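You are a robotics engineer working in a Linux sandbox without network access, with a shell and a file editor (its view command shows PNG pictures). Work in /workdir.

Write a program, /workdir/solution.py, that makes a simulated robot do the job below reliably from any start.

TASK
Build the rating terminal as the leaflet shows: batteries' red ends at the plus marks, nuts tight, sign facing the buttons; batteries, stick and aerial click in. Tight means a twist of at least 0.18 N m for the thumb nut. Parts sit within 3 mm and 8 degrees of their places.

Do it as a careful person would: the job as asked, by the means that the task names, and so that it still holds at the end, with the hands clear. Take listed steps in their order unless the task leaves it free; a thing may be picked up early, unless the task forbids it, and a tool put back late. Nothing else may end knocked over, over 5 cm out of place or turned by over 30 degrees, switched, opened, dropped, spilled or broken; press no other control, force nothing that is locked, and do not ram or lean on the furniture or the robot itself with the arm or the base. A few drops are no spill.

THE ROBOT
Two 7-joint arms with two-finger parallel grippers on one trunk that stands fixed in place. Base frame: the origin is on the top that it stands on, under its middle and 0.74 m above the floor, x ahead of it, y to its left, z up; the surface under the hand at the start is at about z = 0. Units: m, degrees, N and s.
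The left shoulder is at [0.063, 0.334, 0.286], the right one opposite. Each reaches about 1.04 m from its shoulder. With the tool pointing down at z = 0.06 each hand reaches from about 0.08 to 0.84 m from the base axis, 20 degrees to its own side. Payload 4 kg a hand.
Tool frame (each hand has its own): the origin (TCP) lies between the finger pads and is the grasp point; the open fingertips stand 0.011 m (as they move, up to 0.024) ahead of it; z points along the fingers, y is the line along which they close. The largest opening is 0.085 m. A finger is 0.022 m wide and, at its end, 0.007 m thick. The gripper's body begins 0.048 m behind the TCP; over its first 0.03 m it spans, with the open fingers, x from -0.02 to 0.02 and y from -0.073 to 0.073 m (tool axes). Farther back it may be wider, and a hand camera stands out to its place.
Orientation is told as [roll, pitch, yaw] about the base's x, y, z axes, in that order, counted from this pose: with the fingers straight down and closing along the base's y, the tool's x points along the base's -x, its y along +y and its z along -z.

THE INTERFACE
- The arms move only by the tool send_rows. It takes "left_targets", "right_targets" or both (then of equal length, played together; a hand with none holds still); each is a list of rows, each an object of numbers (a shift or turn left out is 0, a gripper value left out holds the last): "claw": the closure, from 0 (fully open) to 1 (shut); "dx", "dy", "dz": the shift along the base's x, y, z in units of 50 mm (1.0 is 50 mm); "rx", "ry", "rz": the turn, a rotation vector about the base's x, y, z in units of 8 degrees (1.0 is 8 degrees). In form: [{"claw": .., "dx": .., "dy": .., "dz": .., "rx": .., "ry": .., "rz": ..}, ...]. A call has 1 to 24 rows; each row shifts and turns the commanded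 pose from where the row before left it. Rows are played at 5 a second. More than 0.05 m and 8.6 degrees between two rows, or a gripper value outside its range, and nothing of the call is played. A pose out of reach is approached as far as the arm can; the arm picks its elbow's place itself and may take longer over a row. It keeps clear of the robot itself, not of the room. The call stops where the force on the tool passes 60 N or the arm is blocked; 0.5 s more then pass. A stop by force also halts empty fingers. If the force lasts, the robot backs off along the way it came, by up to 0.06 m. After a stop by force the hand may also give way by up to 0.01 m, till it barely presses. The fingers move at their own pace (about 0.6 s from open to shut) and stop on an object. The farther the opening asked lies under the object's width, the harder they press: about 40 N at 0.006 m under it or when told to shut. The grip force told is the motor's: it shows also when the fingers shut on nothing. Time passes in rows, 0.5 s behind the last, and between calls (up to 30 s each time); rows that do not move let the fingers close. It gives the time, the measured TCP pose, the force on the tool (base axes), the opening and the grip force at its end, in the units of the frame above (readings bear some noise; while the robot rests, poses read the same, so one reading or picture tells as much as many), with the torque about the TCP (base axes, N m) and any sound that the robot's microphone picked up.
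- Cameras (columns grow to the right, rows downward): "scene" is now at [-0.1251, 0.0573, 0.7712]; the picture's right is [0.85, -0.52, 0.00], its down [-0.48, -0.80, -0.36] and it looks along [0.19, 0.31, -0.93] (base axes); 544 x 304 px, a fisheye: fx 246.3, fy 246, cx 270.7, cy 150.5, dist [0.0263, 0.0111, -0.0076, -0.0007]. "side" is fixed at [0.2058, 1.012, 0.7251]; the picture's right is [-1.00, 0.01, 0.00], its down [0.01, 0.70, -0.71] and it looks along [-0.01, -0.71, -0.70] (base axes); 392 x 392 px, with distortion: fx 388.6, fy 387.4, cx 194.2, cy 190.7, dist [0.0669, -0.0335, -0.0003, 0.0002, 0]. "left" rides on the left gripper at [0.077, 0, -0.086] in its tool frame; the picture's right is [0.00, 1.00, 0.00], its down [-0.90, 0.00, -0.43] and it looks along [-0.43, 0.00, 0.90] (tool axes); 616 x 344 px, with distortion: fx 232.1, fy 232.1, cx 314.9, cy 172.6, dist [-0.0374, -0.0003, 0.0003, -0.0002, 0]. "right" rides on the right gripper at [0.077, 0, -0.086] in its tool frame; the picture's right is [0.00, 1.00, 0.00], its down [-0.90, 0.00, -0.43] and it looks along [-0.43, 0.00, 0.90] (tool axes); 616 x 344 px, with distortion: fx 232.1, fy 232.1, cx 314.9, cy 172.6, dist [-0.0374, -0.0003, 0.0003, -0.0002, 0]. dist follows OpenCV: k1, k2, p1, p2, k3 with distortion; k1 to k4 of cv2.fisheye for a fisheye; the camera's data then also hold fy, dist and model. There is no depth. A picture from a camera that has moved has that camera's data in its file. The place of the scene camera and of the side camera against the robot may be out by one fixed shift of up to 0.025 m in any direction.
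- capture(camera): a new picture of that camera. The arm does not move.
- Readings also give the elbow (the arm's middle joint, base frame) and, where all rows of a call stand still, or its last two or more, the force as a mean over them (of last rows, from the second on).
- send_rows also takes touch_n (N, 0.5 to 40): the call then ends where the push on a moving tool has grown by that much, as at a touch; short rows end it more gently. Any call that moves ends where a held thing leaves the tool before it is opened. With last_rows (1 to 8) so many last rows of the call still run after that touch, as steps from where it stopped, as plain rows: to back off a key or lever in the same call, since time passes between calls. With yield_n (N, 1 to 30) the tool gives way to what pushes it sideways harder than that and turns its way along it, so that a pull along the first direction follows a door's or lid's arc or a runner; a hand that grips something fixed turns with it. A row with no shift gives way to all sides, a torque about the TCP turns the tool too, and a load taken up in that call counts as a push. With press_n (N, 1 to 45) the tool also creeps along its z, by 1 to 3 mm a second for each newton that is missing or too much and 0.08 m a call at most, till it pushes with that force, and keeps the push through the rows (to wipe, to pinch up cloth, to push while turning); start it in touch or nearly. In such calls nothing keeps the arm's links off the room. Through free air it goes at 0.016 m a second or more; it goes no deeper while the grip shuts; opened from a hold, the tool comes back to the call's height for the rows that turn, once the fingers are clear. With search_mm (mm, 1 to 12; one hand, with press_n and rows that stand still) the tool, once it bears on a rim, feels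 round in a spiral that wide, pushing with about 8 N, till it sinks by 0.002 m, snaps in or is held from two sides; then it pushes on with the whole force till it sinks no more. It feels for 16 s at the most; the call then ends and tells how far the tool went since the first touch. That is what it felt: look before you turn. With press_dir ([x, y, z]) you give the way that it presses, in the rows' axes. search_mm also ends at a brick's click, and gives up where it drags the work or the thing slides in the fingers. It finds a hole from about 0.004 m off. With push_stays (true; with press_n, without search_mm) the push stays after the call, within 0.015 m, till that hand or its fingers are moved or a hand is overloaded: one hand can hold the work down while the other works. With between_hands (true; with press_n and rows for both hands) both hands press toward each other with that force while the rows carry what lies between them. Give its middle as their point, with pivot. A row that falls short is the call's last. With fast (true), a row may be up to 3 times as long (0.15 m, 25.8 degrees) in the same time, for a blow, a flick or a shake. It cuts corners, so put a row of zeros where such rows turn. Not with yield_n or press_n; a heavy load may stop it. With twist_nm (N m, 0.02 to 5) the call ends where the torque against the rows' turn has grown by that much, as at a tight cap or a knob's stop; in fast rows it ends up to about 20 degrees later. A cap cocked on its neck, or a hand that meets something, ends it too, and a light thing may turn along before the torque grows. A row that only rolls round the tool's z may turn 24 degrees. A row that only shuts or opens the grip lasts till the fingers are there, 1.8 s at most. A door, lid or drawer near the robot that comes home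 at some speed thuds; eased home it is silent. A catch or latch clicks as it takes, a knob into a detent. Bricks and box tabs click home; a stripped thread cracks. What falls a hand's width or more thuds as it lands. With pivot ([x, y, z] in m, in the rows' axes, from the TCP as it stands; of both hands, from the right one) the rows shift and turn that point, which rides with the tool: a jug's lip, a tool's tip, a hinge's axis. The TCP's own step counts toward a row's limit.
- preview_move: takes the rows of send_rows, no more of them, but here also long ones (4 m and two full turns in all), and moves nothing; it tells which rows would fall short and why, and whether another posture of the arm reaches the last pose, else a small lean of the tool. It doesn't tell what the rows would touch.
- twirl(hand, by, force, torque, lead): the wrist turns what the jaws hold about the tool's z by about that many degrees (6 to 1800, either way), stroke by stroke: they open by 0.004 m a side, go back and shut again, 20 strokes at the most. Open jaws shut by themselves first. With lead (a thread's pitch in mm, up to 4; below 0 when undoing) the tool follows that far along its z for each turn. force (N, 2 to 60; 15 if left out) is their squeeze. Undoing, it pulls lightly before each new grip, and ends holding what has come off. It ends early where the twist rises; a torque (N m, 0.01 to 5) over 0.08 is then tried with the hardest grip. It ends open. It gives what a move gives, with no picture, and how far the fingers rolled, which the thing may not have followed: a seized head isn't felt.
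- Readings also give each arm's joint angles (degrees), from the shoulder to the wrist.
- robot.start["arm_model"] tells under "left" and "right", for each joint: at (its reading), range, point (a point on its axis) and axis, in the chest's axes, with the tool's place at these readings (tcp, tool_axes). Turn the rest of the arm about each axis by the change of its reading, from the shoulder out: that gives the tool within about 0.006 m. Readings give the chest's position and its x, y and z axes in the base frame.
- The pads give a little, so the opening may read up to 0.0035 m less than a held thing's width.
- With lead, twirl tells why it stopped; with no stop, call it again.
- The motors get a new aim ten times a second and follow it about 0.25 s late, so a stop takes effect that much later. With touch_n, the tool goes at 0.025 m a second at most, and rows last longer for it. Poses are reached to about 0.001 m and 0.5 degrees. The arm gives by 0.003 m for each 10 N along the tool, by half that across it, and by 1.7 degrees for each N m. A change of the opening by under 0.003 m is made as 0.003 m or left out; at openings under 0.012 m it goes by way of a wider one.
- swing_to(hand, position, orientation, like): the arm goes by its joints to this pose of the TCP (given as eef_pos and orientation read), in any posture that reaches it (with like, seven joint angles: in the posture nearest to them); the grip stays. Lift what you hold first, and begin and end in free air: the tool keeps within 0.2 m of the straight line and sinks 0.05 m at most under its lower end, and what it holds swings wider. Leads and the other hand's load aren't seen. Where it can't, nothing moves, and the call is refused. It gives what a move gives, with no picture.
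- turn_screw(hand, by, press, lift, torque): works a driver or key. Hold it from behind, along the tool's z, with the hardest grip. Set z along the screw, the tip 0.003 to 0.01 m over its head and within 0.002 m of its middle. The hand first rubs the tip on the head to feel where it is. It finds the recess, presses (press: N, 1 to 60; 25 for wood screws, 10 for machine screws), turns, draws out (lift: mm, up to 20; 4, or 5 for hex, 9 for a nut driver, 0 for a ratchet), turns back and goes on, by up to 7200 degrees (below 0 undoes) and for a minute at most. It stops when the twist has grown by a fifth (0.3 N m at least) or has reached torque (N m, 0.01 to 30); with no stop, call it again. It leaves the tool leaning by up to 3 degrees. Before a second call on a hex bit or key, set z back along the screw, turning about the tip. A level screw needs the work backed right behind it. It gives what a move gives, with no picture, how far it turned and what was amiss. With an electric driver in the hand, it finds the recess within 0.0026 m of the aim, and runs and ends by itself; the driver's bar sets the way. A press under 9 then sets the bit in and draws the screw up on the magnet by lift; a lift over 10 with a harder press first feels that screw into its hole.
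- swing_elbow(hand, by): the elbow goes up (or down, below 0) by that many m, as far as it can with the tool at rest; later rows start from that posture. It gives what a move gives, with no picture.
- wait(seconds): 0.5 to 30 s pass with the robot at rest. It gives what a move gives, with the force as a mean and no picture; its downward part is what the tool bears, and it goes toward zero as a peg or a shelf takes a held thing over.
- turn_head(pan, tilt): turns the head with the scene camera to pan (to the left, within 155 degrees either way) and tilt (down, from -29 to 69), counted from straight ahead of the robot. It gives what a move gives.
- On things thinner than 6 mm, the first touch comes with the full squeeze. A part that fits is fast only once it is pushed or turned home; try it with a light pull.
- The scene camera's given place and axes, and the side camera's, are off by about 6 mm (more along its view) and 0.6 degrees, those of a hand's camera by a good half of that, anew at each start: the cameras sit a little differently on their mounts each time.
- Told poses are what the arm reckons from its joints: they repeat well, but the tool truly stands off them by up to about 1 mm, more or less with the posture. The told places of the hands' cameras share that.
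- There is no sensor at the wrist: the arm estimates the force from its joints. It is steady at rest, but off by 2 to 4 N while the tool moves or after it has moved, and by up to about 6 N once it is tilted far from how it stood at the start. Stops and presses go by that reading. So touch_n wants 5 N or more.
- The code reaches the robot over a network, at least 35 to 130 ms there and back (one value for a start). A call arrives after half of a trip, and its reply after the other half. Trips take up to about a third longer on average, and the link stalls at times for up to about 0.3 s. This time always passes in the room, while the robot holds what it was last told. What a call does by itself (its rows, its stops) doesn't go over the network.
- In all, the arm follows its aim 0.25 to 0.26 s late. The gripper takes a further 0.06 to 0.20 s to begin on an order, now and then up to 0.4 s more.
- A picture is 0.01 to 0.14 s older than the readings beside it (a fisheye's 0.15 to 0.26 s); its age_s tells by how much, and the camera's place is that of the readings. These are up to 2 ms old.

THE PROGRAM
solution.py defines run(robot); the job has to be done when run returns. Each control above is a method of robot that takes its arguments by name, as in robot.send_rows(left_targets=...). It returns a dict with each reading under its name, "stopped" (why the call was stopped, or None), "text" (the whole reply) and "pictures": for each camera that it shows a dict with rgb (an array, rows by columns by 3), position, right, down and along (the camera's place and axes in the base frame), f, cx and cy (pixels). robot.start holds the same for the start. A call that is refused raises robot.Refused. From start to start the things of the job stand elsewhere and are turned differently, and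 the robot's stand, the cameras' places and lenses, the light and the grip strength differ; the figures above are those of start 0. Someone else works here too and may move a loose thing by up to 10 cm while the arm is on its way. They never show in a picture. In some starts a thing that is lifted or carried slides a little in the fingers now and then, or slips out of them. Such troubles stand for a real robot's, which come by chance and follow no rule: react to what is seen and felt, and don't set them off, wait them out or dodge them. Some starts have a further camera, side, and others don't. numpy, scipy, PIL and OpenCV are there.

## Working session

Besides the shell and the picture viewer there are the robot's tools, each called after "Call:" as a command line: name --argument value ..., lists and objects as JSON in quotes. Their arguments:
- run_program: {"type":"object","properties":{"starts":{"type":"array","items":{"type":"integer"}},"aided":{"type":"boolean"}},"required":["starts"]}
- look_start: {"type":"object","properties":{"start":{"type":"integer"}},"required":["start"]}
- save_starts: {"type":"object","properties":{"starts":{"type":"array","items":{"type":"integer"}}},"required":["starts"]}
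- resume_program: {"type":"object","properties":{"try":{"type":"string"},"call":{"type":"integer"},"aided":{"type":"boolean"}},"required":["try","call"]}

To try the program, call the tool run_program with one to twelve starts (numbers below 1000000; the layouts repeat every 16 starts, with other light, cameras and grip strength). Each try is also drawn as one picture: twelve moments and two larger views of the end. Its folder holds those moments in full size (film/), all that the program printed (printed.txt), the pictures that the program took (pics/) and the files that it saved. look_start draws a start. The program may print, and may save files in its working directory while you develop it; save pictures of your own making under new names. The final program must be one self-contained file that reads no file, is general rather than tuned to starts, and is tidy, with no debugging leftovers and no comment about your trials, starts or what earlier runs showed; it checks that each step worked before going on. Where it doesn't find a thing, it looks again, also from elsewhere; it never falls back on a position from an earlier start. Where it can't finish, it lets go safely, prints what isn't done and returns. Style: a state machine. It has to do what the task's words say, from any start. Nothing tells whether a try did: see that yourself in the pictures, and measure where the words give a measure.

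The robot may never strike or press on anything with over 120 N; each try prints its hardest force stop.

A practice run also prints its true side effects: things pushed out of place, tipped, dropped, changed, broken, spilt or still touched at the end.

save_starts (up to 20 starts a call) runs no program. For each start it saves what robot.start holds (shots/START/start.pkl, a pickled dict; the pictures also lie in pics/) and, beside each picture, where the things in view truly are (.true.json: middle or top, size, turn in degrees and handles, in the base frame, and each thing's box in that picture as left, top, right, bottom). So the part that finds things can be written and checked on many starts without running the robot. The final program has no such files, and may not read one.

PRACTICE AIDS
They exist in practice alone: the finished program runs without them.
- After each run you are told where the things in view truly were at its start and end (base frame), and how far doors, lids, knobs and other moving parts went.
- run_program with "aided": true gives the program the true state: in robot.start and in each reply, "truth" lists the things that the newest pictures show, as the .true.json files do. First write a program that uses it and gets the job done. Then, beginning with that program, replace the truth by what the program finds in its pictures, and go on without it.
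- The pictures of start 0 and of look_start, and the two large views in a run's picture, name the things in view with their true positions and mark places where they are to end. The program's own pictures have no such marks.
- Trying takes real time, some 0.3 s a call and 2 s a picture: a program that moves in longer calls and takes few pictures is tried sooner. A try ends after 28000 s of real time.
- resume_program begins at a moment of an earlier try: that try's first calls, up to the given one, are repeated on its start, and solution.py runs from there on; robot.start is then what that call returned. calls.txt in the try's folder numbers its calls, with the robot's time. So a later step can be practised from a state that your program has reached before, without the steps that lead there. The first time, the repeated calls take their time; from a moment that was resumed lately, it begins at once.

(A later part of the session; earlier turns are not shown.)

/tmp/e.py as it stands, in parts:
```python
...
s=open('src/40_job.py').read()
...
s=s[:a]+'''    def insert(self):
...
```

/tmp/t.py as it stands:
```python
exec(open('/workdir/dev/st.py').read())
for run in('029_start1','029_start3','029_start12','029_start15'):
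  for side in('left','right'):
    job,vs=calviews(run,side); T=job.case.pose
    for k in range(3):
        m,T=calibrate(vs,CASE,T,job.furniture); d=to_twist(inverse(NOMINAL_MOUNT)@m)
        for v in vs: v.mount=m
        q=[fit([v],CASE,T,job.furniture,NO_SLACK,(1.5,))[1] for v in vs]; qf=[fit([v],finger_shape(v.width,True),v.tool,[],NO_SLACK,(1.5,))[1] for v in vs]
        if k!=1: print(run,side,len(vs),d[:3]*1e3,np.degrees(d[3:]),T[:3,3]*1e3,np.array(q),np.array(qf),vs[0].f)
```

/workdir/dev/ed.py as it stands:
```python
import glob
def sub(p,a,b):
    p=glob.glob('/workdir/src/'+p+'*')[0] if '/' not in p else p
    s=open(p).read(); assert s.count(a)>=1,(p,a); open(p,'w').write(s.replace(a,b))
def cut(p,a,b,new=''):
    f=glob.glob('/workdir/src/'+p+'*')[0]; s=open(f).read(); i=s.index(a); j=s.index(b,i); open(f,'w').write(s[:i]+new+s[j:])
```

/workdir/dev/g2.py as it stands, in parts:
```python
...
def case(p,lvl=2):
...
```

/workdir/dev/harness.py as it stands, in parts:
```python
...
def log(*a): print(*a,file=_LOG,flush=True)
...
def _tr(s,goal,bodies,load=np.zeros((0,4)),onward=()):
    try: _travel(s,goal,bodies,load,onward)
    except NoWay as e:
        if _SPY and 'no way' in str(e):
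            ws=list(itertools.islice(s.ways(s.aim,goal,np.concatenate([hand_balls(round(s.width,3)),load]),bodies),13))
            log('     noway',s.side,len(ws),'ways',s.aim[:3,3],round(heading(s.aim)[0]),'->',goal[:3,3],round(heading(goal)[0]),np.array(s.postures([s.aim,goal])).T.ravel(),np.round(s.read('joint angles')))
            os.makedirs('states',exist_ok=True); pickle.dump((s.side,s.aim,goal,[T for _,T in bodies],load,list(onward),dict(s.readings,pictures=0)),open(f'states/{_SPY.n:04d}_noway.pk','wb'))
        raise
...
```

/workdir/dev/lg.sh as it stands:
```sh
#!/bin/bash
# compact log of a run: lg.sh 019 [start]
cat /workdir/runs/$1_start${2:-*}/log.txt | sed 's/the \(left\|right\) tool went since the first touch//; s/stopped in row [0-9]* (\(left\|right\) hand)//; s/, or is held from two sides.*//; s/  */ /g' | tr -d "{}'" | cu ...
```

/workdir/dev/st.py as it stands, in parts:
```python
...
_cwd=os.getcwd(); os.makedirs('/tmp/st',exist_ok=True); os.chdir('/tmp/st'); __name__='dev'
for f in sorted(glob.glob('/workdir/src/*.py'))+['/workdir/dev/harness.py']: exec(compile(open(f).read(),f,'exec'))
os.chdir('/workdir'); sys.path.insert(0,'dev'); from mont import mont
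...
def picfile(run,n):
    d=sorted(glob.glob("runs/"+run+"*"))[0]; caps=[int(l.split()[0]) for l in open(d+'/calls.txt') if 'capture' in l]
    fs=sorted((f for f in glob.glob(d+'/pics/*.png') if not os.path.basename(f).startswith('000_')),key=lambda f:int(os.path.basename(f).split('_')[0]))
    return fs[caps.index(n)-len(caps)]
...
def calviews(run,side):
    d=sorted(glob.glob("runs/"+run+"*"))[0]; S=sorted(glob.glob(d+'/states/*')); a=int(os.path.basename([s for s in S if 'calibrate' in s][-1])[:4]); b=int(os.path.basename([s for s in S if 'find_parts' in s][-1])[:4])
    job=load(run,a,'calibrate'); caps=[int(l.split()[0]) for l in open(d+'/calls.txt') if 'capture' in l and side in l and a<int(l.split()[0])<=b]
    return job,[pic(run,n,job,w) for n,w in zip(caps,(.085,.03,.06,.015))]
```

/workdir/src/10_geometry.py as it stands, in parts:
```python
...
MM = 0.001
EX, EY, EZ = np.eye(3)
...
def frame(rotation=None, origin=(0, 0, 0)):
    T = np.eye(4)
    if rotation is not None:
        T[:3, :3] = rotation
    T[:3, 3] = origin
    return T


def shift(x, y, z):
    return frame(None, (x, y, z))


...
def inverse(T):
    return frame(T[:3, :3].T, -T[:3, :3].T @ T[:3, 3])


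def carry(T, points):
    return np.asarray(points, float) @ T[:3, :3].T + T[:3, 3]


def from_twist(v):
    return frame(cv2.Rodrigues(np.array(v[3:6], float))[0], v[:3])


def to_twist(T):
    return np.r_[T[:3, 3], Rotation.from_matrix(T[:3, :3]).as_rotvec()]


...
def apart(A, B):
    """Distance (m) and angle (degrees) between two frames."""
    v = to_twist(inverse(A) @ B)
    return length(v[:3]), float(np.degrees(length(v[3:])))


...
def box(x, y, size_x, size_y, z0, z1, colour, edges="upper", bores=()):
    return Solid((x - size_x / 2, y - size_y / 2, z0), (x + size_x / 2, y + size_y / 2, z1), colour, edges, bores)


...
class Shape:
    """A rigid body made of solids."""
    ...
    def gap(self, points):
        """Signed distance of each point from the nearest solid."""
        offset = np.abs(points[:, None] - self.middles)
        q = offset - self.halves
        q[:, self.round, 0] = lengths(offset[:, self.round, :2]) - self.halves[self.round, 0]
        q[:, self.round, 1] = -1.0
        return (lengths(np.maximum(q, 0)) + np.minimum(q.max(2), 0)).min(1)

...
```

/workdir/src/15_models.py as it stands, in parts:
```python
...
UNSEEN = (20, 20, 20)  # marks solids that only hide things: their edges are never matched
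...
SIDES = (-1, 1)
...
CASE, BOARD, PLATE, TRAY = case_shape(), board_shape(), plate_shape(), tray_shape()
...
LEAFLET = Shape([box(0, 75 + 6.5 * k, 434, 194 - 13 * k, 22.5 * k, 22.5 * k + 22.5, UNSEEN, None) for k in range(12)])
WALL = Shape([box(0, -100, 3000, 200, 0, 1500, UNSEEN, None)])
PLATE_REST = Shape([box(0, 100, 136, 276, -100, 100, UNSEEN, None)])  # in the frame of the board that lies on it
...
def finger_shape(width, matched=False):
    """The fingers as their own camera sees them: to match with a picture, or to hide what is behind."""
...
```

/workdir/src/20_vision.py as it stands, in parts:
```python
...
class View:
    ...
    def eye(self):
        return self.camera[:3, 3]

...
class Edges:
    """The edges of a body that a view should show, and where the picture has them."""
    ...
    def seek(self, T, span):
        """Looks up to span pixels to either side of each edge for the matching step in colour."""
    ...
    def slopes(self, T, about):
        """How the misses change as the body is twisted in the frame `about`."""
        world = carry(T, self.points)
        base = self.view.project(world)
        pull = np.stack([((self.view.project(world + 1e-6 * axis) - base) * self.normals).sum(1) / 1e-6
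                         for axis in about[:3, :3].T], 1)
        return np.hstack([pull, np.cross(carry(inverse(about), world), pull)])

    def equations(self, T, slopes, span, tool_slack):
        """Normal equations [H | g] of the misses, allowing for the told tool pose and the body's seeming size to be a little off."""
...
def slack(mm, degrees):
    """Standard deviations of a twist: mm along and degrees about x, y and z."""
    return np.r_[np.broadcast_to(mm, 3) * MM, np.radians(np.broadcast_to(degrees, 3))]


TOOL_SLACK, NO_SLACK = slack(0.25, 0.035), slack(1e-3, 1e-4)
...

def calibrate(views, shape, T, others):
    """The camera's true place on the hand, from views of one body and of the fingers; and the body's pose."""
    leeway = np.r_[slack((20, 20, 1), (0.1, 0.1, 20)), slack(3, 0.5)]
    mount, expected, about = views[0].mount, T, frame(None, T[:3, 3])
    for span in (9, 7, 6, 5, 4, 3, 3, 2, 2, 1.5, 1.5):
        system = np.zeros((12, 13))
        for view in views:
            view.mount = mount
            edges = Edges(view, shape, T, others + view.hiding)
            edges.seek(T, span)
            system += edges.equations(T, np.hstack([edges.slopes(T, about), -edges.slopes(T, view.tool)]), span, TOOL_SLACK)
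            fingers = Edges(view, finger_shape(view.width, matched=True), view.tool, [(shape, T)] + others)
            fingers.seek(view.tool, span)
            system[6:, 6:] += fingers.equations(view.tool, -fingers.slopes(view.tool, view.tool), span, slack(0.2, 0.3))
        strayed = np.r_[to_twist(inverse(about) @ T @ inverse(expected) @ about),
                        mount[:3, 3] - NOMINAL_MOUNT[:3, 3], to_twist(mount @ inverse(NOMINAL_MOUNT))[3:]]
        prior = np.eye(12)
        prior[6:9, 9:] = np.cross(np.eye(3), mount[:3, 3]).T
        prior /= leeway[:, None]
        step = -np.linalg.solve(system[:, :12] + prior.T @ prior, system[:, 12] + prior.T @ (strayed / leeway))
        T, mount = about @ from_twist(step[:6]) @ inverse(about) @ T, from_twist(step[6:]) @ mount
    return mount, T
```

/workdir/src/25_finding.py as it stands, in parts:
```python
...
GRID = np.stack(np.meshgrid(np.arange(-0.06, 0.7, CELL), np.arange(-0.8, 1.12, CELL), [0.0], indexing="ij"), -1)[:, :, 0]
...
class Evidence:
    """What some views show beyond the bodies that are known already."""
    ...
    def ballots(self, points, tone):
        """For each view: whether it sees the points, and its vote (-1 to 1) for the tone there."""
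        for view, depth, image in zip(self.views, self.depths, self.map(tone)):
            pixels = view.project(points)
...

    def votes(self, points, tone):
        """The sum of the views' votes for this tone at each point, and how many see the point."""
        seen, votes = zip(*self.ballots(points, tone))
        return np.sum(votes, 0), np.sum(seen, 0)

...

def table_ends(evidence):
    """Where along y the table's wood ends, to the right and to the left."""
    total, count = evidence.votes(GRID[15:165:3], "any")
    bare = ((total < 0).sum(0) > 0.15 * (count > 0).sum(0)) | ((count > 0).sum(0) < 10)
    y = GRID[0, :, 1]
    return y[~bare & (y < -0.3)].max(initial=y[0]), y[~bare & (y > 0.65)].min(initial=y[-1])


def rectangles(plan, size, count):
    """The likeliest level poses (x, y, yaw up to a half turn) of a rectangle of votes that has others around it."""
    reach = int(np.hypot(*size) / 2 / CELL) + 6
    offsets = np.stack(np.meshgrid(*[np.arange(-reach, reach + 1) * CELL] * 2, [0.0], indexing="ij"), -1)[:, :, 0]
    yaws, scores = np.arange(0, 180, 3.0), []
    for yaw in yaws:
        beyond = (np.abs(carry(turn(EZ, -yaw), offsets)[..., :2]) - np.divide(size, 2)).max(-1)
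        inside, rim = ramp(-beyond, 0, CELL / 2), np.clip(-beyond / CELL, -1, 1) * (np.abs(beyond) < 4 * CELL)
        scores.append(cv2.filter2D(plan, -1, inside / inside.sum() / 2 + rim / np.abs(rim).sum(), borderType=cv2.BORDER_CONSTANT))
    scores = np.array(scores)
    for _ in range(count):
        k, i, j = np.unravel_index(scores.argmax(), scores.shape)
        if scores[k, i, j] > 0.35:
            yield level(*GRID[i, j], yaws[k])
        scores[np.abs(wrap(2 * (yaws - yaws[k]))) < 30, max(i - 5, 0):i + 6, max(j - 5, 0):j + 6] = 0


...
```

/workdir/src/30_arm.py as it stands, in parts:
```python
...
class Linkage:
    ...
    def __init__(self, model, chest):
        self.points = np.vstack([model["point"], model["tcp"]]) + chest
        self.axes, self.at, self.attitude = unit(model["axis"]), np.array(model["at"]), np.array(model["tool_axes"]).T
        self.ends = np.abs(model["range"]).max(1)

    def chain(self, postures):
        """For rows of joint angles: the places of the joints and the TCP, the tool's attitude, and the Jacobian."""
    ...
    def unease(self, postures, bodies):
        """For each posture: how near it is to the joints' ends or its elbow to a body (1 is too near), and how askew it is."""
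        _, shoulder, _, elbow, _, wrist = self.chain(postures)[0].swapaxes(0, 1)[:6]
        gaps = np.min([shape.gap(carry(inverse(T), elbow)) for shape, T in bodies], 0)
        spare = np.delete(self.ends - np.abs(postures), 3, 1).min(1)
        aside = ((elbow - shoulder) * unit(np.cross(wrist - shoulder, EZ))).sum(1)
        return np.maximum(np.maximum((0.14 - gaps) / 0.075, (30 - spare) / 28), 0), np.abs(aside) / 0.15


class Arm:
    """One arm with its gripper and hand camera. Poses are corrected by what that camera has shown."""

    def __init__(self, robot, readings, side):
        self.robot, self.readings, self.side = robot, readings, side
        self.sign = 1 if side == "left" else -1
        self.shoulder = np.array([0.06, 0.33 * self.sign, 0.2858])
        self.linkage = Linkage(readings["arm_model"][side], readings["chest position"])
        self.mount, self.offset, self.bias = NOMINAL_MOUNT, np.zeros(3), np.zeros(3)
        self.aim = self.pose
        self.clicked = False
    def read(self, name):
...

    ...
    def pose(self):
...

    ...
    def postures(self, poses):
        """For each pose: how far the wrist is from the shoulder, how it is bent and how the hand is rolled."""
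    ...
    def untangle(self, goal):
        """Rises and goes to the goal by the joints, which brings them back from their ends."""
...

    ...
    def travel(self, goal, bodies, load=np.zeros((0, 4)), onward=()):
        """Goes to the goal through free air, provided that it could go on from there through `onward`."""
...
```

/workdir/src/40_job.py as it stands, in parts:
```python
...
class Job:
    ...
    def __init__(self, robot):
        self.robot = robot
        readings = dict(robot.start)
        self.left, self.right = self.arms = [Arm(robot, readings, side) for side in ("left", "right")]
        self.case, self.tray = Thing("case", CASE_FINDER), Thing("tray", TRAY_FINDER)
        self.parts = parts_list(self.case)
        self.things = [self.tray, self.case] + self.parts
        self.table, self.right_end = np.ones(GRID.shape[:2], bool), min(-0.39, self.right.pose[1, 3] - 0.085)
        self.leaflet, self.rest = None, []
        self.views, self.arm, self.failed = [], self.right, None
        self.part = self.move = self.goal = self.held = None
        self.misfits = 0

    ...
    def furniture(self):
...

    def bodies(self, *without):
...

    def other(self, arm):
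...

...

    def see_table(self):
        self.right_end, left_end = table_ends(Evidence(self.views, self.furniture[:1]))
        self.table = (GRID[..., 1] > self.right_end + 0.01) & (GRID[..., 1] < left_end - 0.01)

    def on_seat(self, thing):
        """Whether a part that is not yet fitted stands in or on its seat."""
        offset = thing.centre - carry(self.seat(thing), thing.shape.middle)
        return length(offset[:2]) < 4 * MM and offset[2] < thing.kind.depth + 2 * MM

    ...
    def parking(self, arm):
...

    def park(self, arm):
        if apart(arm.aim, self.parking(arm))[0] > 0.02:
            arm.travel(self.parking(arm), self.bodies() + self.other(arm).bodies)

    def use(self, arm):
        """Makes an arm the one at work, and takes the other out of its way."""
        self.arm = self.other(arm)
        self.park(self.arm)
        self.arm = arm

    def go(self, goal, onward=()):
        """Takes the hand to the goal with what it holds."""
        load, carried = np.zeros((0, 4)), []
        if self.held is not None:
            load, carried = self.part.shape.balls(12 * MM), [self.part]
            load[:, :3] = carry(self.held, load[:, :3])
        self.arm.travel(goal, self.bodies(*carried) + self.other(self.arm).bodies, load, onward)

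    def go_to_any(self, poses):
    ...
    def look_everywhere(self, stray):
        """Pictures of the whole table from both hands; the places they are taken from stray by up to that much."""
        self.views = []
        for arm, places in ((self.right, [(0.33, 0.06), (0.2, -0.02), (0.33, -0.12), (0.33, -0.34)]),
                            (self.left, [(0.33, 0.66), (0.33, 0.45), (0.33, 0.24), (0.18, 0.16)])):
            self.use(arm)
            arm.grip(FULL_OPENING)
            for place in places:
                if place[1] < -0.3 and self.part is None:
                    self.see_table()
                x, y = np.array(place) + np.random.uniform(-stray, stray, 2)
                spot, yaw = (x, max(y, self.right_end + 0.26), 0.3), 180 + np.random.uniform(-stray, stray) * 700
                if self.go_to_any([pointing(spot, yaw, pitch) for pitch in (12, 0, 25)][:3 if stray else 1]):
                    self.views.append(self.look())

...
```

```bash
cd /workdir; python - <<'E'
exec(open('dev/ed.py').read())
sub('dev/st.py',"if 'capture' in l and side in l and a<int(l.split()[0])<=b]","if 'capture' in l and a<int(l.split()[0])<=b and side in picfile(run,int(l.split()[0]))]")
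E
python /tmp/t.py
```

```text
029_start1 left 4 [-0.63  0.54 -1.83] [ 0.27 -0.06  0.45] [244.32 267.27   0.12] [0.91 0.76 0.8  0.91] [0.95 0.86 0.69 0.  ] [232.1 232.1]
029_start1 left 4 [-0.61  0.69 -1.82] [ 0.31 -0.06  0.46] [244.36 267.28   0.13] [0.91 0.76 0.8  0.91] [0.95 0.87 0.69 0.  ] [232.1 232.1]
029_start1 right 4 [ 0.76 -1.83 -2.73] [0.02 0.22 1.47] [244.63 266.88  -0.62] [0.58 0.46 0.59 0.52] [0.11 0.11 0.11 0.  ] [232.1 232.1]
029_start1 right 4 [ 1.89 -4.32 -7.66] [-0.39  0.05  0.04] [244.83 267.     1.19] [0.82 0.76 0.92 0.85] [0.89 0.74 0.75 0.  ] [232.1 232.1]
029_start3 left 4 [-1.47  3.64 -1.62] [ 1.16  0.73 -0.57] [242.17 407.66  -0.01] [0.38 0.41 0.6  0.41] [0.03 0.44 0.07 0.16] [232.1 232.1]
029_start3 left 4 [ 3.45 -1.97  3.47] [-0.02  0.22 -0.26] [243.27 404.48   1.18] [0.86 0.77 0.92 0.9 ] [0.87 0.91 0.83 0.  ] [232.1 232.1]
029_start3 right 4 [0.2  1.7  5.41] [-0.18 -0.15  0.18] [242.11 404.7    0.85] [0.75 0.9  0.94 0.91] [0.92 0.96 0.94 0.  ] [232.1 232.1]
029_start3 right 4 [0.21 1.7  5.42] [-0.19 -0.15  0.17] [242.1  404.62   1.08] [0.75 0.91 0.94 0.93] [0.91 0.96 0.94 0.  ] [232.1 232.1]
029_start12 left 4 [-0.31  0.24 -1.96] [-0.22  0.61 -0.02] [254.96 340.72   0.11] [0.82 0.78 0.84 0.72] [0.77 0.72 0.64 0.  ] [232.1 232.1]
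029_start12 left 4 [-0.31  0.29 -1.95] [-0.21  0.61 -0.03] [254.98 340.71   0.16] [0.82 0.78 0.83 0.71] [0.79 0.72 0.65 0.  ] [232.1 232.1]
029_start12 right 4 [ 0.31  2.82 -2.02] [0.17 0.26 0.5 ] [255.31 341.     0.95] [0.78 0.92 0.92 0.81] [0.68 0.9  0.55 0.  ] [232.1 232.1]
029_start12 right 4 [ 0.17  2.93 -1.9 ] [0.17 0.3  0.47] [255.26 340.89   1.32] [0.77 0.92 0.92 0.81] [0.78 0.89 0.64 0.  ] [232.1 232.1]
029_start15 left 4 [-0.19  0.36  3.31] [-0.18  0.22 -0.06] [272.92 258.6    0.31] [0.87 0.87 0.8  0.95] [0.6  0.68 0.79 0.  ] [232.1 232.1]
029_start15 left 4 [-0.22  0.48  3.33] [-0.15  0.22 -0.07] [272.95 258.61   0.4 ] [0.88 0.87 0.8  0.95] [0.67 0.68 0.79 0.  ] [232.1 232.1]
029_start15 right 4 [-0.87 -0.91 -3.09] [-0.5   0.17 -0.15] [272.85 258.84  -3.6 ] [0.74 0.63 0.76 0.73] [0.9  0.65 0.51 0.  ] [232.1 232.1]
029_start15 right 4 [-0.87 -1.03 -2.96] [-0.36  0.15 -0.18] [272.82 258.88  -5.37] [0.82 0.86 0.88 0.86] [0.9  0.63 0.56 0.  ] [232.1 232.1]
```

```bash
cd /workdir; W=150 dev/lg.sh 029 15 | grep -v "swing\|fit#\|cpu" | grep -E "^ (left|right)|SETB|noway|60 N|force|seek|push_home|inspect" | head -40;  W=150 dev/lg.sh 029 15 | grep -v "swing\|cpu" | sed -n '/approach battery/,/approach switch/p' | head -60
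```

```text
 noway right 13 ways [ 0.46 -0.27 0.33] 190 -> [0.29 0.24 0.14] 130 [ 0.54 79.72 1.19 0.64 69.85 -118.39] [149. -17. 132. 88. 12. 80. -9.]
 noway right 13 ways [ 0.46 -0.27 0.33] 190 -> [0.27 0.2 0.14] 130 [ 0.54 79.72 1.19 0.59 62.7 -118.25] [149. -17. 132. 88. 12. 80. -9.]
 noway right 13 ways [ 0.46 -0.27 0.33] 190 -> [0.3 0.29 0.14] 130 [ 0.54 79.72 1.19 0.69 79.27 -118.51] [149. -17. 132. 88. 12. 80. -9.]
 noway right 13 ways [ 0.46 -0.27 0.33] 190 -> [0.25 0.15 0.14] 130 [ 0.54 79.72 1.19 0.54 56.76 -118.08] [149. -17. 132. 88. 12. 80. -9.]
 noway right 13 ways [ 0.46 -0.27 0.33] 190 -> [0.29 0.27 0.14] 210 [ 0.54 79.72 1.19 0.66 74.19 -38.85] [150. -17. 132. 88. 12. 80. -9.]
 noway right 13 ways [ 0.46 -0.27 0.33] 190 -> [0.27 0.22 0.14] 210 [ 0.54 79.72 1.19 0.61 66.12 -38.75] [150. -17. 132. 88. 12. 80. -9.]
 noway right 13 ways [ 0.46 -0.27 0.33] 190 -> [0.26 0.17 0.14] 210 [ 0.54 79.72 1.19 0.57 59.64 -38.64] [150. -17. 132. 88. 12. 80. -9.]
 noway right 13 ways [ 0.46 -0.27 0.33] 190 -> [0.29 0.19 0.13] 210 [ 0.54 79.72 1.19 0.65 83.3 -30.3 ] [150. -17. 132. 88. 12. 80. -9.]
 noway right 13 ways [ 0.46 -0.27 0.33] 190 -> [0.27 0.28 0.14] -70 [ 0.54 79.72 1.19 0.66 74.19 38.85] [150. -17. 132. 88. 12. 80. -9.]
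 noway right 13 ways [ 0.46 -0.27 0.33] 190 -> [0.25 0.23 0.14] -70 [ 0.54 79.72 1.19 0.61 66.12 38.75] [150. -17. 132. 88. 12. 80. -9.]
 noway right 13 ways [ 0.46 -0.27 0.33] 190 -> [0.23 0.18 0.14] -70 [ 0.54 79.72 1.19 0.57 59.64 38.64] [150. -17. 132. 88. 12. 80. -9.]
 noway right 13 ways [ 0.46 -0.27 0.33] 190 -> [0.22 0.22 0.13] -70 [ 0.54 79.72 1.19 0.65 83.3 30.3 ] [150. -17. 132. 88. 12. 80. -9.]
 noway right 13 ways [ 0.46 -0.27 0.33] 190 -> [0.25 0.26 0.14] 10 [ 0.54 79.72 1.19 0.64 69.85 118.39] [150. -17. 132. 88. 12. 80. -9.]
 noway right 13 ways [ 0.46 -0.27 0.33] 190 -> [0.24 0.21 0.14] 10 [ 0.54 79.72 1.19 0.59 62.7 118.25] [150. -17. 132. 88. 12. 80. -9.]
 noway right 13 ways [ 0.46 -0.27 0.33] 190 -> [0.27 0.3 0.14] 10 [ 0.54 79.72 1.19 0.69 79.27 118.51] [150. -17. 132. 88. 12. 80. -9.]
 noway right 13 ways [ 0.46 -0.27 0.33] 190 -> [0.22 0.16 0.14] 10 [ 0.54 79.72 1.19 0.54 56.76 118.08] [150. -17. 132. 88. 12. 80. -9.]
 !! SETBACK the case could not be viewed
 left [-0.36 0.38 3.9 ] [-0.17 0.26 -0.18] [ 0. 0. -0.46]
 right [0. 0. 0.] [0. 0. 0.] [0. 0. 0.]
 noway right 13 ways [ 0.46 -0.27 0.33] 190 -> [0.35 0.08 0.3 ] 148 [ 0.54 79.72 1.19 0.59 80.3 -96.18] [150. -17. 132. 88. 12. 80. -9.]
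 noway right 13 ways [ 0.46 -0.27 0.33] 190 -> [0.35 0.08 0.3 ] 148 [ 0.54 79.72 1.19 0.59 80.35 -86.61] [150. -17. 132. 88. 12. 80. -9.]
 noway right 13 ways [ 0.46 -0.27 0.33] 190 -> [0.35 0.08 0.3 ] 148 [ 0.54 79.72 1.19 0.59 82.38 -106.17] [150. -17. 132. 88. 12. 80. -9.]
 noway right 13 ways [ 0.46 -0.26 0.33] 190 -> [0.29 0.24 0.14] 130 [ 0.54 79.74 0.63 0.64 69.86 -118.39] [152. -16. 134. 88. 12. 80. -9.]
 noway right 13 ways [ 0.46 -0.26 0.33] 190 -> [0.27 0.2 0.14] 130 [ 0.54 79.74 0.63 0.59 62.71 -118.25] [152. -16. 134. 88. 12. 80. -9.]
 noway right 13 ways [ 0.46 -0.26 0.33] 190 -> [0.3 0.29 0.14] 130 [ 0.54 79.74 0.63 0.69 79.28 -118.51] [152. -16. 134. 88. 12. 80. -9.]
 noway right 13 ways [ 0.46 -0.26 0.33] 190 -> [0.25 0.15 0.14] 130 [ 0.54 79.74 0.63 0.54 56.76 -118.08] [152. -16. 134. 88. 12. 80. -9.]
 noway right 13 ways [ 0.46 -0.26 0.33] 190 -> [0.29 0.27 0.14] 210 [ 0.54 79.74 0.63 0.66 74.2 -38.85] [152. -16. 134. 88. 12. 80. -9.]
 noway right 13 ways [ 0.46 -0.26 0.33] 190 -> [0.27 0.22 0.14] 210 [ 0.54 79.74 0.63 0.61 66.12 -38.75] [152. -16. 134. 88. 12. 80. -9.]
 noway right 13 ways [ 0.46 -0.26 0.33] 190 -> [0.26 0.17 0.14] 210 [ 0.54 79.74 0.63 0.57 59.64 -38.64] [152. -16. 134. 88. 12. 80. -9.]
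 noway right 13 ways [ 0.46 -0.26 0.33] 190 -> [0.29 0.19 0.13] 210 [ 0.54 79.74 0.63 0.65 83.31 -30.3 ] [152. -16. 134. 88. 12. 80. -9.]
 noway right 13 ways [ 0.46 -0.26 0.33] 190 -> [0.27 0.28 0.14] -70 [ 0.54 79.74 0.63 0.66 74.2 38.85] [152. -16. 134. 88. 12. 80. -9.]
 noway right 13 ways [ 0.46 -0.26 0.33] 190 -> [0.25 0.23 0.14] -70 [ 0.54 79.74 0.63 0.61 66.12 38.75] [152. -16. 134. 88. 12. 80. -9.]
 noway right 13 ways [ 0.46 -0.26 0.33] 190 -> [0.23 0.18 0.14] -70 [ 0.54 79.74 0.63 0.57 59.64 38.64] [152. -16. 134. 88. 12. 80. -9.]
 noway right 13 ways [ 0.46 -0.26 0.33] 190 -> [0.22 0.22 0.13] -70 [ 0.54 79.74 0.63 0.65 83.31 30.3 ] [152. -16. 134. 88. 12. 80. -9.]
 noway right 13 ways [ 0.46 -0.26 0.33] 190 -> [0.25 0.26 0.14] 10 [ 0.54 79.74 0.63 0.64 69.86 118.39] [152. -16. 134. 88. 12. 80. -9.]
 noway right 13 ways [ 0.46 -0.26 0.33] 190 -> [0.24 0.21 0.14] 10 [ 0.54 79.74 0.63 0.59 62.71 118.25] [152. -16. 134. 88. 12. 80. -9.]
 noway right 13 ways [ 0.46 -0.26 0.33] 190 -> [0.27 0.3 0.14] 10 [ 0.54 79.74 0.63 0.69 79.28 118.51] [152. -16. 134. 88. 12. 80. -9.]
 noway right 13 ways [ 0.46 -0.26 0.33] 190 -> [0.22 0.16 0.14] 10 [ 0.54 79.74 0.63 0.54 56.76 118.08] [152. -16. 134. 88. 12. 80. -9.]
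 !! SETBACK the case could not be viewed
 left [-0.32 0.32 3.89] [-0.18 0.25 -0.16] [ 0. 0. -0.6]
[204 t=265.4] approach battery 
[220 t=298.8] pick [394.08 232.35 6.53] tip90 | battery [-1.1 0.7 0.5] t0 
 move left seat cost 1.1 tilt 15,15 open 26,26 [ 0.27 20.45 -25.6 ]
 #226 305.1 l 1  z 29.0 F [-0.6, -0.7, 0.2] w 0.0139 45.4
 fit#227 held q=0.56 d [0.6 0.2 0. ] [-0. -0.2 0.6]
 fit#230 held q=0.72 d [-0.3 -0.1 -0. ] [ 0. -0.6 -0.7]
 fit#233 held q=0.51 d [-0.1 -0. 0.5] [ 0. -0.9 0.2]
 fit#233 guide q=0.91 d [-0.1 -0.3 -0. ] [0.1 0.3 0.1]
 fit#235 held q=0.58 d [-0.7 -0.3 -1.1] [ 0.1 -3.2 0.3]
 fit#235 guide q=0.89 d [ 0.2 0.2 -0.1] [ 0.1 0.4 -0.1]
 fit#237 held q=0.50 d [-0. -0.3 0. ] [ 0.2 -1.6 1.9]
 fit#237 guide q=0.83 d [ 0.1 0.1 -0.1] [ 0.2 0.4 -0. ]
[238 t=316.3] insert short 10.6
 #239 318.1 l 10 touch_n: 6 z 46.5 F [-0.7, 0.8, 1.3] w 0.0139 45.5 : TOUCH
 #240 319.6 l 5 press_n: 25 z 41.4 F [-1.8, 0.8, 23.3] w 0.0139 46.0 heard: snap
[241 t=320.5] release short 0.7
[243 t=322.8] approach battery 
[252 t=333.7] pick [390.62 173.33 5.06] tip90 | battery [-0.6 1.7 1.9] t0 
 move right seat cost 0.9 tilt 0,0 open 26,26 [ 0.64 61.93 26.4 ]
 #258 340.7 r 1  z 24.4 F [-2.2, -1.9, 3.0] w 0.0139 45.3
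 fit#259 held q=0.42 d [2.6 0.2 0.1] [-0.1 0.2 0.6]
 fit#262 held q=0.51 d [-0.1 -0.1 0.5] [ 0. -0.8 -0.6]
 fit#265 held q=0.50 d [-0.3 0.2 -0.7] [-0.1 -0.2 -2.4]
 fit#265 guide q=0.59 d [ 0.9 -0.3 -0.3] [-0.1 -0.2 -0.2]
 fit#267 held q=0.43 d [ 0.2 -0. 0.3] [-0. -1. 0.1]
 fit#267 guide q=0.61 d [-0.2 2. -0.2] [ 0.4 -0.8 -0.2]
[268 t=352.5] insert short 9.7
 #269 354.4 r 10 touch_n: 6 z 42.1 F [-0.8, -5.0, 1.4] w 0.0136 45.8 : TOUCH
 #270 356.0 r 5 press_n: 25 z 37.1 F [-6.4, -15.0, 22.7] w 0.0139 45.5 heard: snap
[273 t=358.3] release short -0.5
[275 t=360.8] approach battery 
 !! SETBACK no grasp takes the battery further
[284 t=368.2] recover 
[285 t=372.6] seek battery 
[291 t=377.0] approach battery 
 !! SETBACK no grasp takes the battery further
[298 t=383.2] recover 
[299 t=388.3] seek battery 
[305 t=392.9] approach battery 
 !! SETBACK no grasp takes the battery further
[312 t=399.4] recover 
[313 t=403.6] seek battery 
[319 t=408.2] approach battery 
 !! SETBACK no grasp takes the battery further
[326 t=414.7] recover 
[327 t=418.9] seek battery 
[333 t=423.5] approach battery 
[340 t=430.1] pick [146.69 138.32 7.32] tip90 | battery [ 0.3 1.7 -0.3] t90 
 move right seat cost 1.9 tilt 0,0 open 26,26 [ 0.59 52.19 28.96]
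 #347 438.2 r 1  z 24.4 F [-2.6, -2.9, 1.9] w 0.0136 45.6
 fit#348 held q=0.44 d [ 2.9 -0.8 0.1] [ 0. -0. 0.5]
 fit#351 held q=0.56 d [1. 0.5 2.1] [-0.1 -2.5 0.4]
 fit#354 held q=0.46 d [ 0. -0. 0.3] [ 0. -1.1 -0.3]
 fit#354 guide q=0.55 d [ 0.1 -2.3 -0.2] [-0.2 -0.3 0.5]
 fit#356 held q=0.56 d [ 0.4 -0.3 0.9] [ 0.1 -0.5 -0.2]
 fit#356 guide q=0.54 d [-0.1 0.6 -0.3] [-0. -0.3 -0.1]
[357 t=451.2] insert short 10.2
 #358 452.5 r 10 touch_n: 6 z 47.9 F [-2.8, -1.4, 0.8] w 0.0136 46.3 : TOUCH
 #359 454.1 r 5 press_n: 25 z 36.6 F [-5.4, -4.7, 16.3] w 0.0136 45.4
 #360 455.5 r 5 press_n: 36 z 33.1 F [-2.4, -0.6, -1.0] w 0.0136 45.7 heard: snap stops so far: 1, the hardest at 60 N : the force on the tool passed 
```

```bash
cd /workdir; python - <<'E'
exec(open('dev/ed.py').read())
sub('30','''        self.ends = np.abs(model["range"]).max(1)
''','''        self.ends = np.minimum(np.abs(model["range"]).max(1), (180, 180, 120, 180, 120, 180, 180))
''')
cut('30','''        _, shoulder, _, elbow''','''

class Arm''','''        elbows = self.chain(postures)[0][:, 3]
        gaps = np.min([shape.gap(carry(inverse(T), elbows)) for shape, T in bodies], 0)
        spare = np.delete(self.ends - np.abs(postures), 3, 1).min(1)
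        return np.maximum(np.maximum((0.13 - gaps) / 0.065, (30 - spare) / 28), 0), np.abs(postures[:, 2]) / 55
''')
sub('15',"WALL = Shape([box(0, -100, 3000, 200, 0, 1500, UNSEEN, None)])","WALL = Shape([box(0, -500, 3000, 1000, -500, 1500, UNSEEN, None)])")
cut('25','def table_ends','def rectangles','''def table_ends(evidence):
    """How far along y the table's wood is seen to go, to the right and to the left."""
    total, count = evidence.votes(GRID[15:165:3], "any")
    bare = (total < 0).sum(0) > 0.15 * (count > 0).sum(0) + 1
    y = GRID[0, :, 1]
    return y[~bare & (y < -0.3)].max(initial=y[0]), y[~bare & (y > 0.65)].min(initial=y[-1])


''')
sub('25','''        seen, votes = zip(*self.ballots(points, tone))
''','''        seen, votes = zip(np.zeros((2, *points.shape[:-1])), *self.ballots(points, tone))
''')
sub('40','''self.table, self.right_end = np.ones(GRID.shape[:2], bool), min(-0.39, self.right.pose[1, 3] - 0.085)''','''self.table = np.ones(GRID.shape[:2], bool)
        self.right_end = min(-0.39, self.right.pose[1, 3] - 0.085, self.right.read("elbow")[1] - 0.06)''')
cut('40','    def see_table','    def on_seat','''    def see_table(self):
        """Moves the wall on the right back as far as the latest views show the table."""
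        right_end, left_end = table_ends(Evidence(self.views, self.furniture[:1]))
        self.right_end = min(self.right_end, right_end)
        self.table = (GRID[..., 1] > self.right_end + 0.01) & (GRID[..., 1] < left_end - 0.01)

''')
sub('40','''                if place[1] < -0.3 and self.part is None:
''','''                if arm is self.right and self.part is None:
''')
sub('40','''        self.arm.travel(goal, self.bodies(*carried) + self.other(self.arm).bodies, load, onward)
''','''        arm, bodies = self.arm, self.bodies(*carried) + self.other(self.arm).bodies
        try:
            arm.travel(goal, bodies, load, onward)
        except NoWay:
            if np.abs(arm.read("joint angles"))[[2, 4]].max() < 60:
                raise
            arm.untangle(self.parking(arm))
            arm.travel(goal, bodies, load, onward)
''')
cut('40','    def park(','    def go(','''    def park(self, arm):
        self.arm = arm
        if apart(arm.aim, self.parking(arm))[0] > 0.02:
            self.go(self.parking(arm))

    def use(self, arm):
        """Makes an arm the one at work, and takes the other out of its way."""
        self.park(self.other(arm))
        self.arm = arm

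''')
sub('dev/harness.py',"            log('     noway'","            if getattr(s,'_nw',None)!=_SPY.n: log('     noway'")
sub('dev/harness.py',"            os.makedirs('states',exist_ok=True); pickle.dump((s.side","            s._nw=_SPY.n; os.makedirs('states',exist_ok=True); pickle.dump((s.side")
E
cat > dev/calb.py <<'E'
# calibration benchmark: start from a wrong mount, see whether it comes back
exec(open('/workdir/dev/st.py').read())
rng=np.random.default_rng(int(sys.argv[1])); _N=NOMINAL_MOUNT
for run in sys.argv[2:]:
  for side in('left','right'):
    job,vs=calviews(run,side); NOMINAL_MOUNT=_N; t=time.time(); m0,T0,q0=calibrate(vs,CASE,job.case.pose,job.furniture); d=to_twist(inverse(_N)@m0); out=[]
    for k in range(4):
        NOMINAL_MOUNT=m0@from_twist(rng.normal(size=6)*slack((2.5,2.5,5),.45))
        for v in vs: v.mount=NOMINAL_MOUNT
        m,T,q=calibrate(vs,CASE,from_twist(rng.normal(size=6)*slack((3,3,0),(0,0,.3)))@job.case.pose,job.furniture); out.append(f'{apart(m,m0)[0]*1e3:.1f}/{q:.2f}')
    NOMINAL_MOUNT=_N
    print(run,side,len(vs),d[:3]*1e3,np.degrees(d[3:]),T0[:3,3]*1e3,round(q0,2),*out,round((time.time()-t)/5,1),flush=True)
E
python - <<'E'
exec(open('/workdir/dev/ed.py').read())
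f='/workdir/src/20_vision.py'; s=open(f).read(); i=s.index('def calibrate(')
open(f,'w').write(s[:i]+'''def fit_mount(views, shape, expected, others, mount):
    """Refines the camera's place on the hand by the edges of a body and of the fingers.

    Gives that place, the body's pose and the share of the edges that match.
    """
    prior = np.eye(12)
    prior[6:9, 9:] = np.cross(np.eye(3), mount[:3, 3]).T
    prior /= np.r_[slack((20, 20, 1.5), (0.1, 0.1, 20)), slack(4, 0.5)][:, None]
    T, about = expected, frame(None, expected[:3, 3])
    for span in (14, 12, 10, 9, 8, 7, 6, 5, 4, 4, 3, 3, 2, 2, 1.5, 1.5):
        system, tally = np.zeros((12, 13)), 0
        for view in views:
            view.mount = mount
            edges = Edges(view, shape, T, others + view.hiding)
            edges.seek(T, span)
            system += edges.equations(T, np.hstack([edges.slopes(T, about), -edges.slopes(T, view.tool)]), span, TOOL_SLACK)
            fingers = Edges(view, finger_shape(view.width, matched=True), view.tool, [(shape, T)] + others)
            fingers.seek(view.tool, span)
            system[6:, 6:] += fingers.equations(view.tool, -fingers.slopes(view.tool, view.tool), span, slack(0.2, 0.3))
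            tally += np.array([edges.tally(T), fingers.tally(view.tool)])
        strayed = np.r_[to_twist(inverse(about) @ T @ inverse(expected) @ about),
                        mount[:3, 3] - NOMINAL_MOUNT[:3, 3], to_twist(mount @ inverse(NOMINAL_MOUNT))[3:]]
        step = -np.linalg.solve(system[:, :12] + prior.T @ prior, system[:, 12] + prior.T @ prior @ strayed if 0 else system[:, 12] + prior.T @ (np.diag(prior) * strayed))
        T, mount = about @ from_twist(step[:6]) @ inverse(about) @ T, from_twist(step[6:]) @ mount
    return mount, T, (tally[:, 0] / (tally[:, 1] + 3)) @ (0.7, 0.3)


def calibrate(views, shape, T, others):
    """Like fit_mount, from the camera's told place and, as long as that matches badly, from places around it."""
    best = fit_mount(views, shape, T, others, NOMINAL_MOUNT)
    for step in [None] + [side * axis for axis in (7 * EZ, 5 * EY, 5 * EX) for side in SIDES] + [None]:
        if step is None or best[2] < 0.75:
            start = best[0] if step is None else NOMINAL_MOUNT @ shift(*step * MM)
            best = max(best, fit_mount(views, shape, best[1] * (step is None) + T * (step is not None), others, start), key=lambda found: found[2])
    return best
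''')
sub('20',"system[:, 12] + prior.T @ prior @ strayed if 0 else ","")
sub('20',"best[1] * (step is None) + T * (step is not None)","T")
E
export OMP_NUM_THREADS=1 OPENBLAS_NUM_THREADS=1; python dev/calb.py 1 029_start1 029_start3 & python dev/calb.py 2 029_start12 029_start15; wait
```

```text
029_start12 left 4 [-0.31  0.25 -1.96] [-0.22  0.61 -0.02] [254.97 340.72   0.15] 0.8 0.1/0.80 0.2/0.80 0.1/0.79 0.1/0.80 6.0
029_start1 left 4 [-0.63  0.55 -1.83] [ 0.27 -0.06  0.45] [244.32 267.27   0.16] 0.86 0.1/0.86 0.1/0.86 0.1/0.86 0.1/0.86 6.0
029_start1 right 4 [ 1.9  -4.35 -7.7 ] [-0.39  0.05  0.04] [244.81 266.99   1.08] 0.86 0.1/0.86 0.1/0.86 0.1/0.86 0.1/0.86 5.6
029_start12 right 4 [ 0.27  2.86 -1.97] [0.17 0.27 0.49] [255.29 340.95   1.14] 0.84 0.1/0.85 0.1/0.84 0.3/0.84 0.1/0.84 8.1
029_start3 left 4 [ 3.47 -2.03  3.43] [ 0.    0.21 -0.25] [243.21 404.46   0.75] 0.89 0.0/0.89 0.0/0.89 7.4/0.39 0.1/0.89 9.3
029_start15 left 4 [-0.2   0.39  3.33] [-0.18  0.22 -0.06] [272.93 258.61   0.39] 0.85 0.0/0.85 6.8/0.80 0.1/0.85 0.1/0.85 6.9
029_start15 right 4 [-0.89  1.79 -8.96] [-0.33  0.15 -0.2 ] [272.8  258.88   0.9 ] 0.86 0.1/0.86 0.0/0.86 0.1/0.86 0.1/0.86 5.6
029_start3 right 4 [0.21 1.7  5.43] [-0.19 -0.15  0.18] [242.1  404.64   0.99] 0.89 0.0/0.89 0.0/0.89 1.1/0.48 0.1/0.89 7.2
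```

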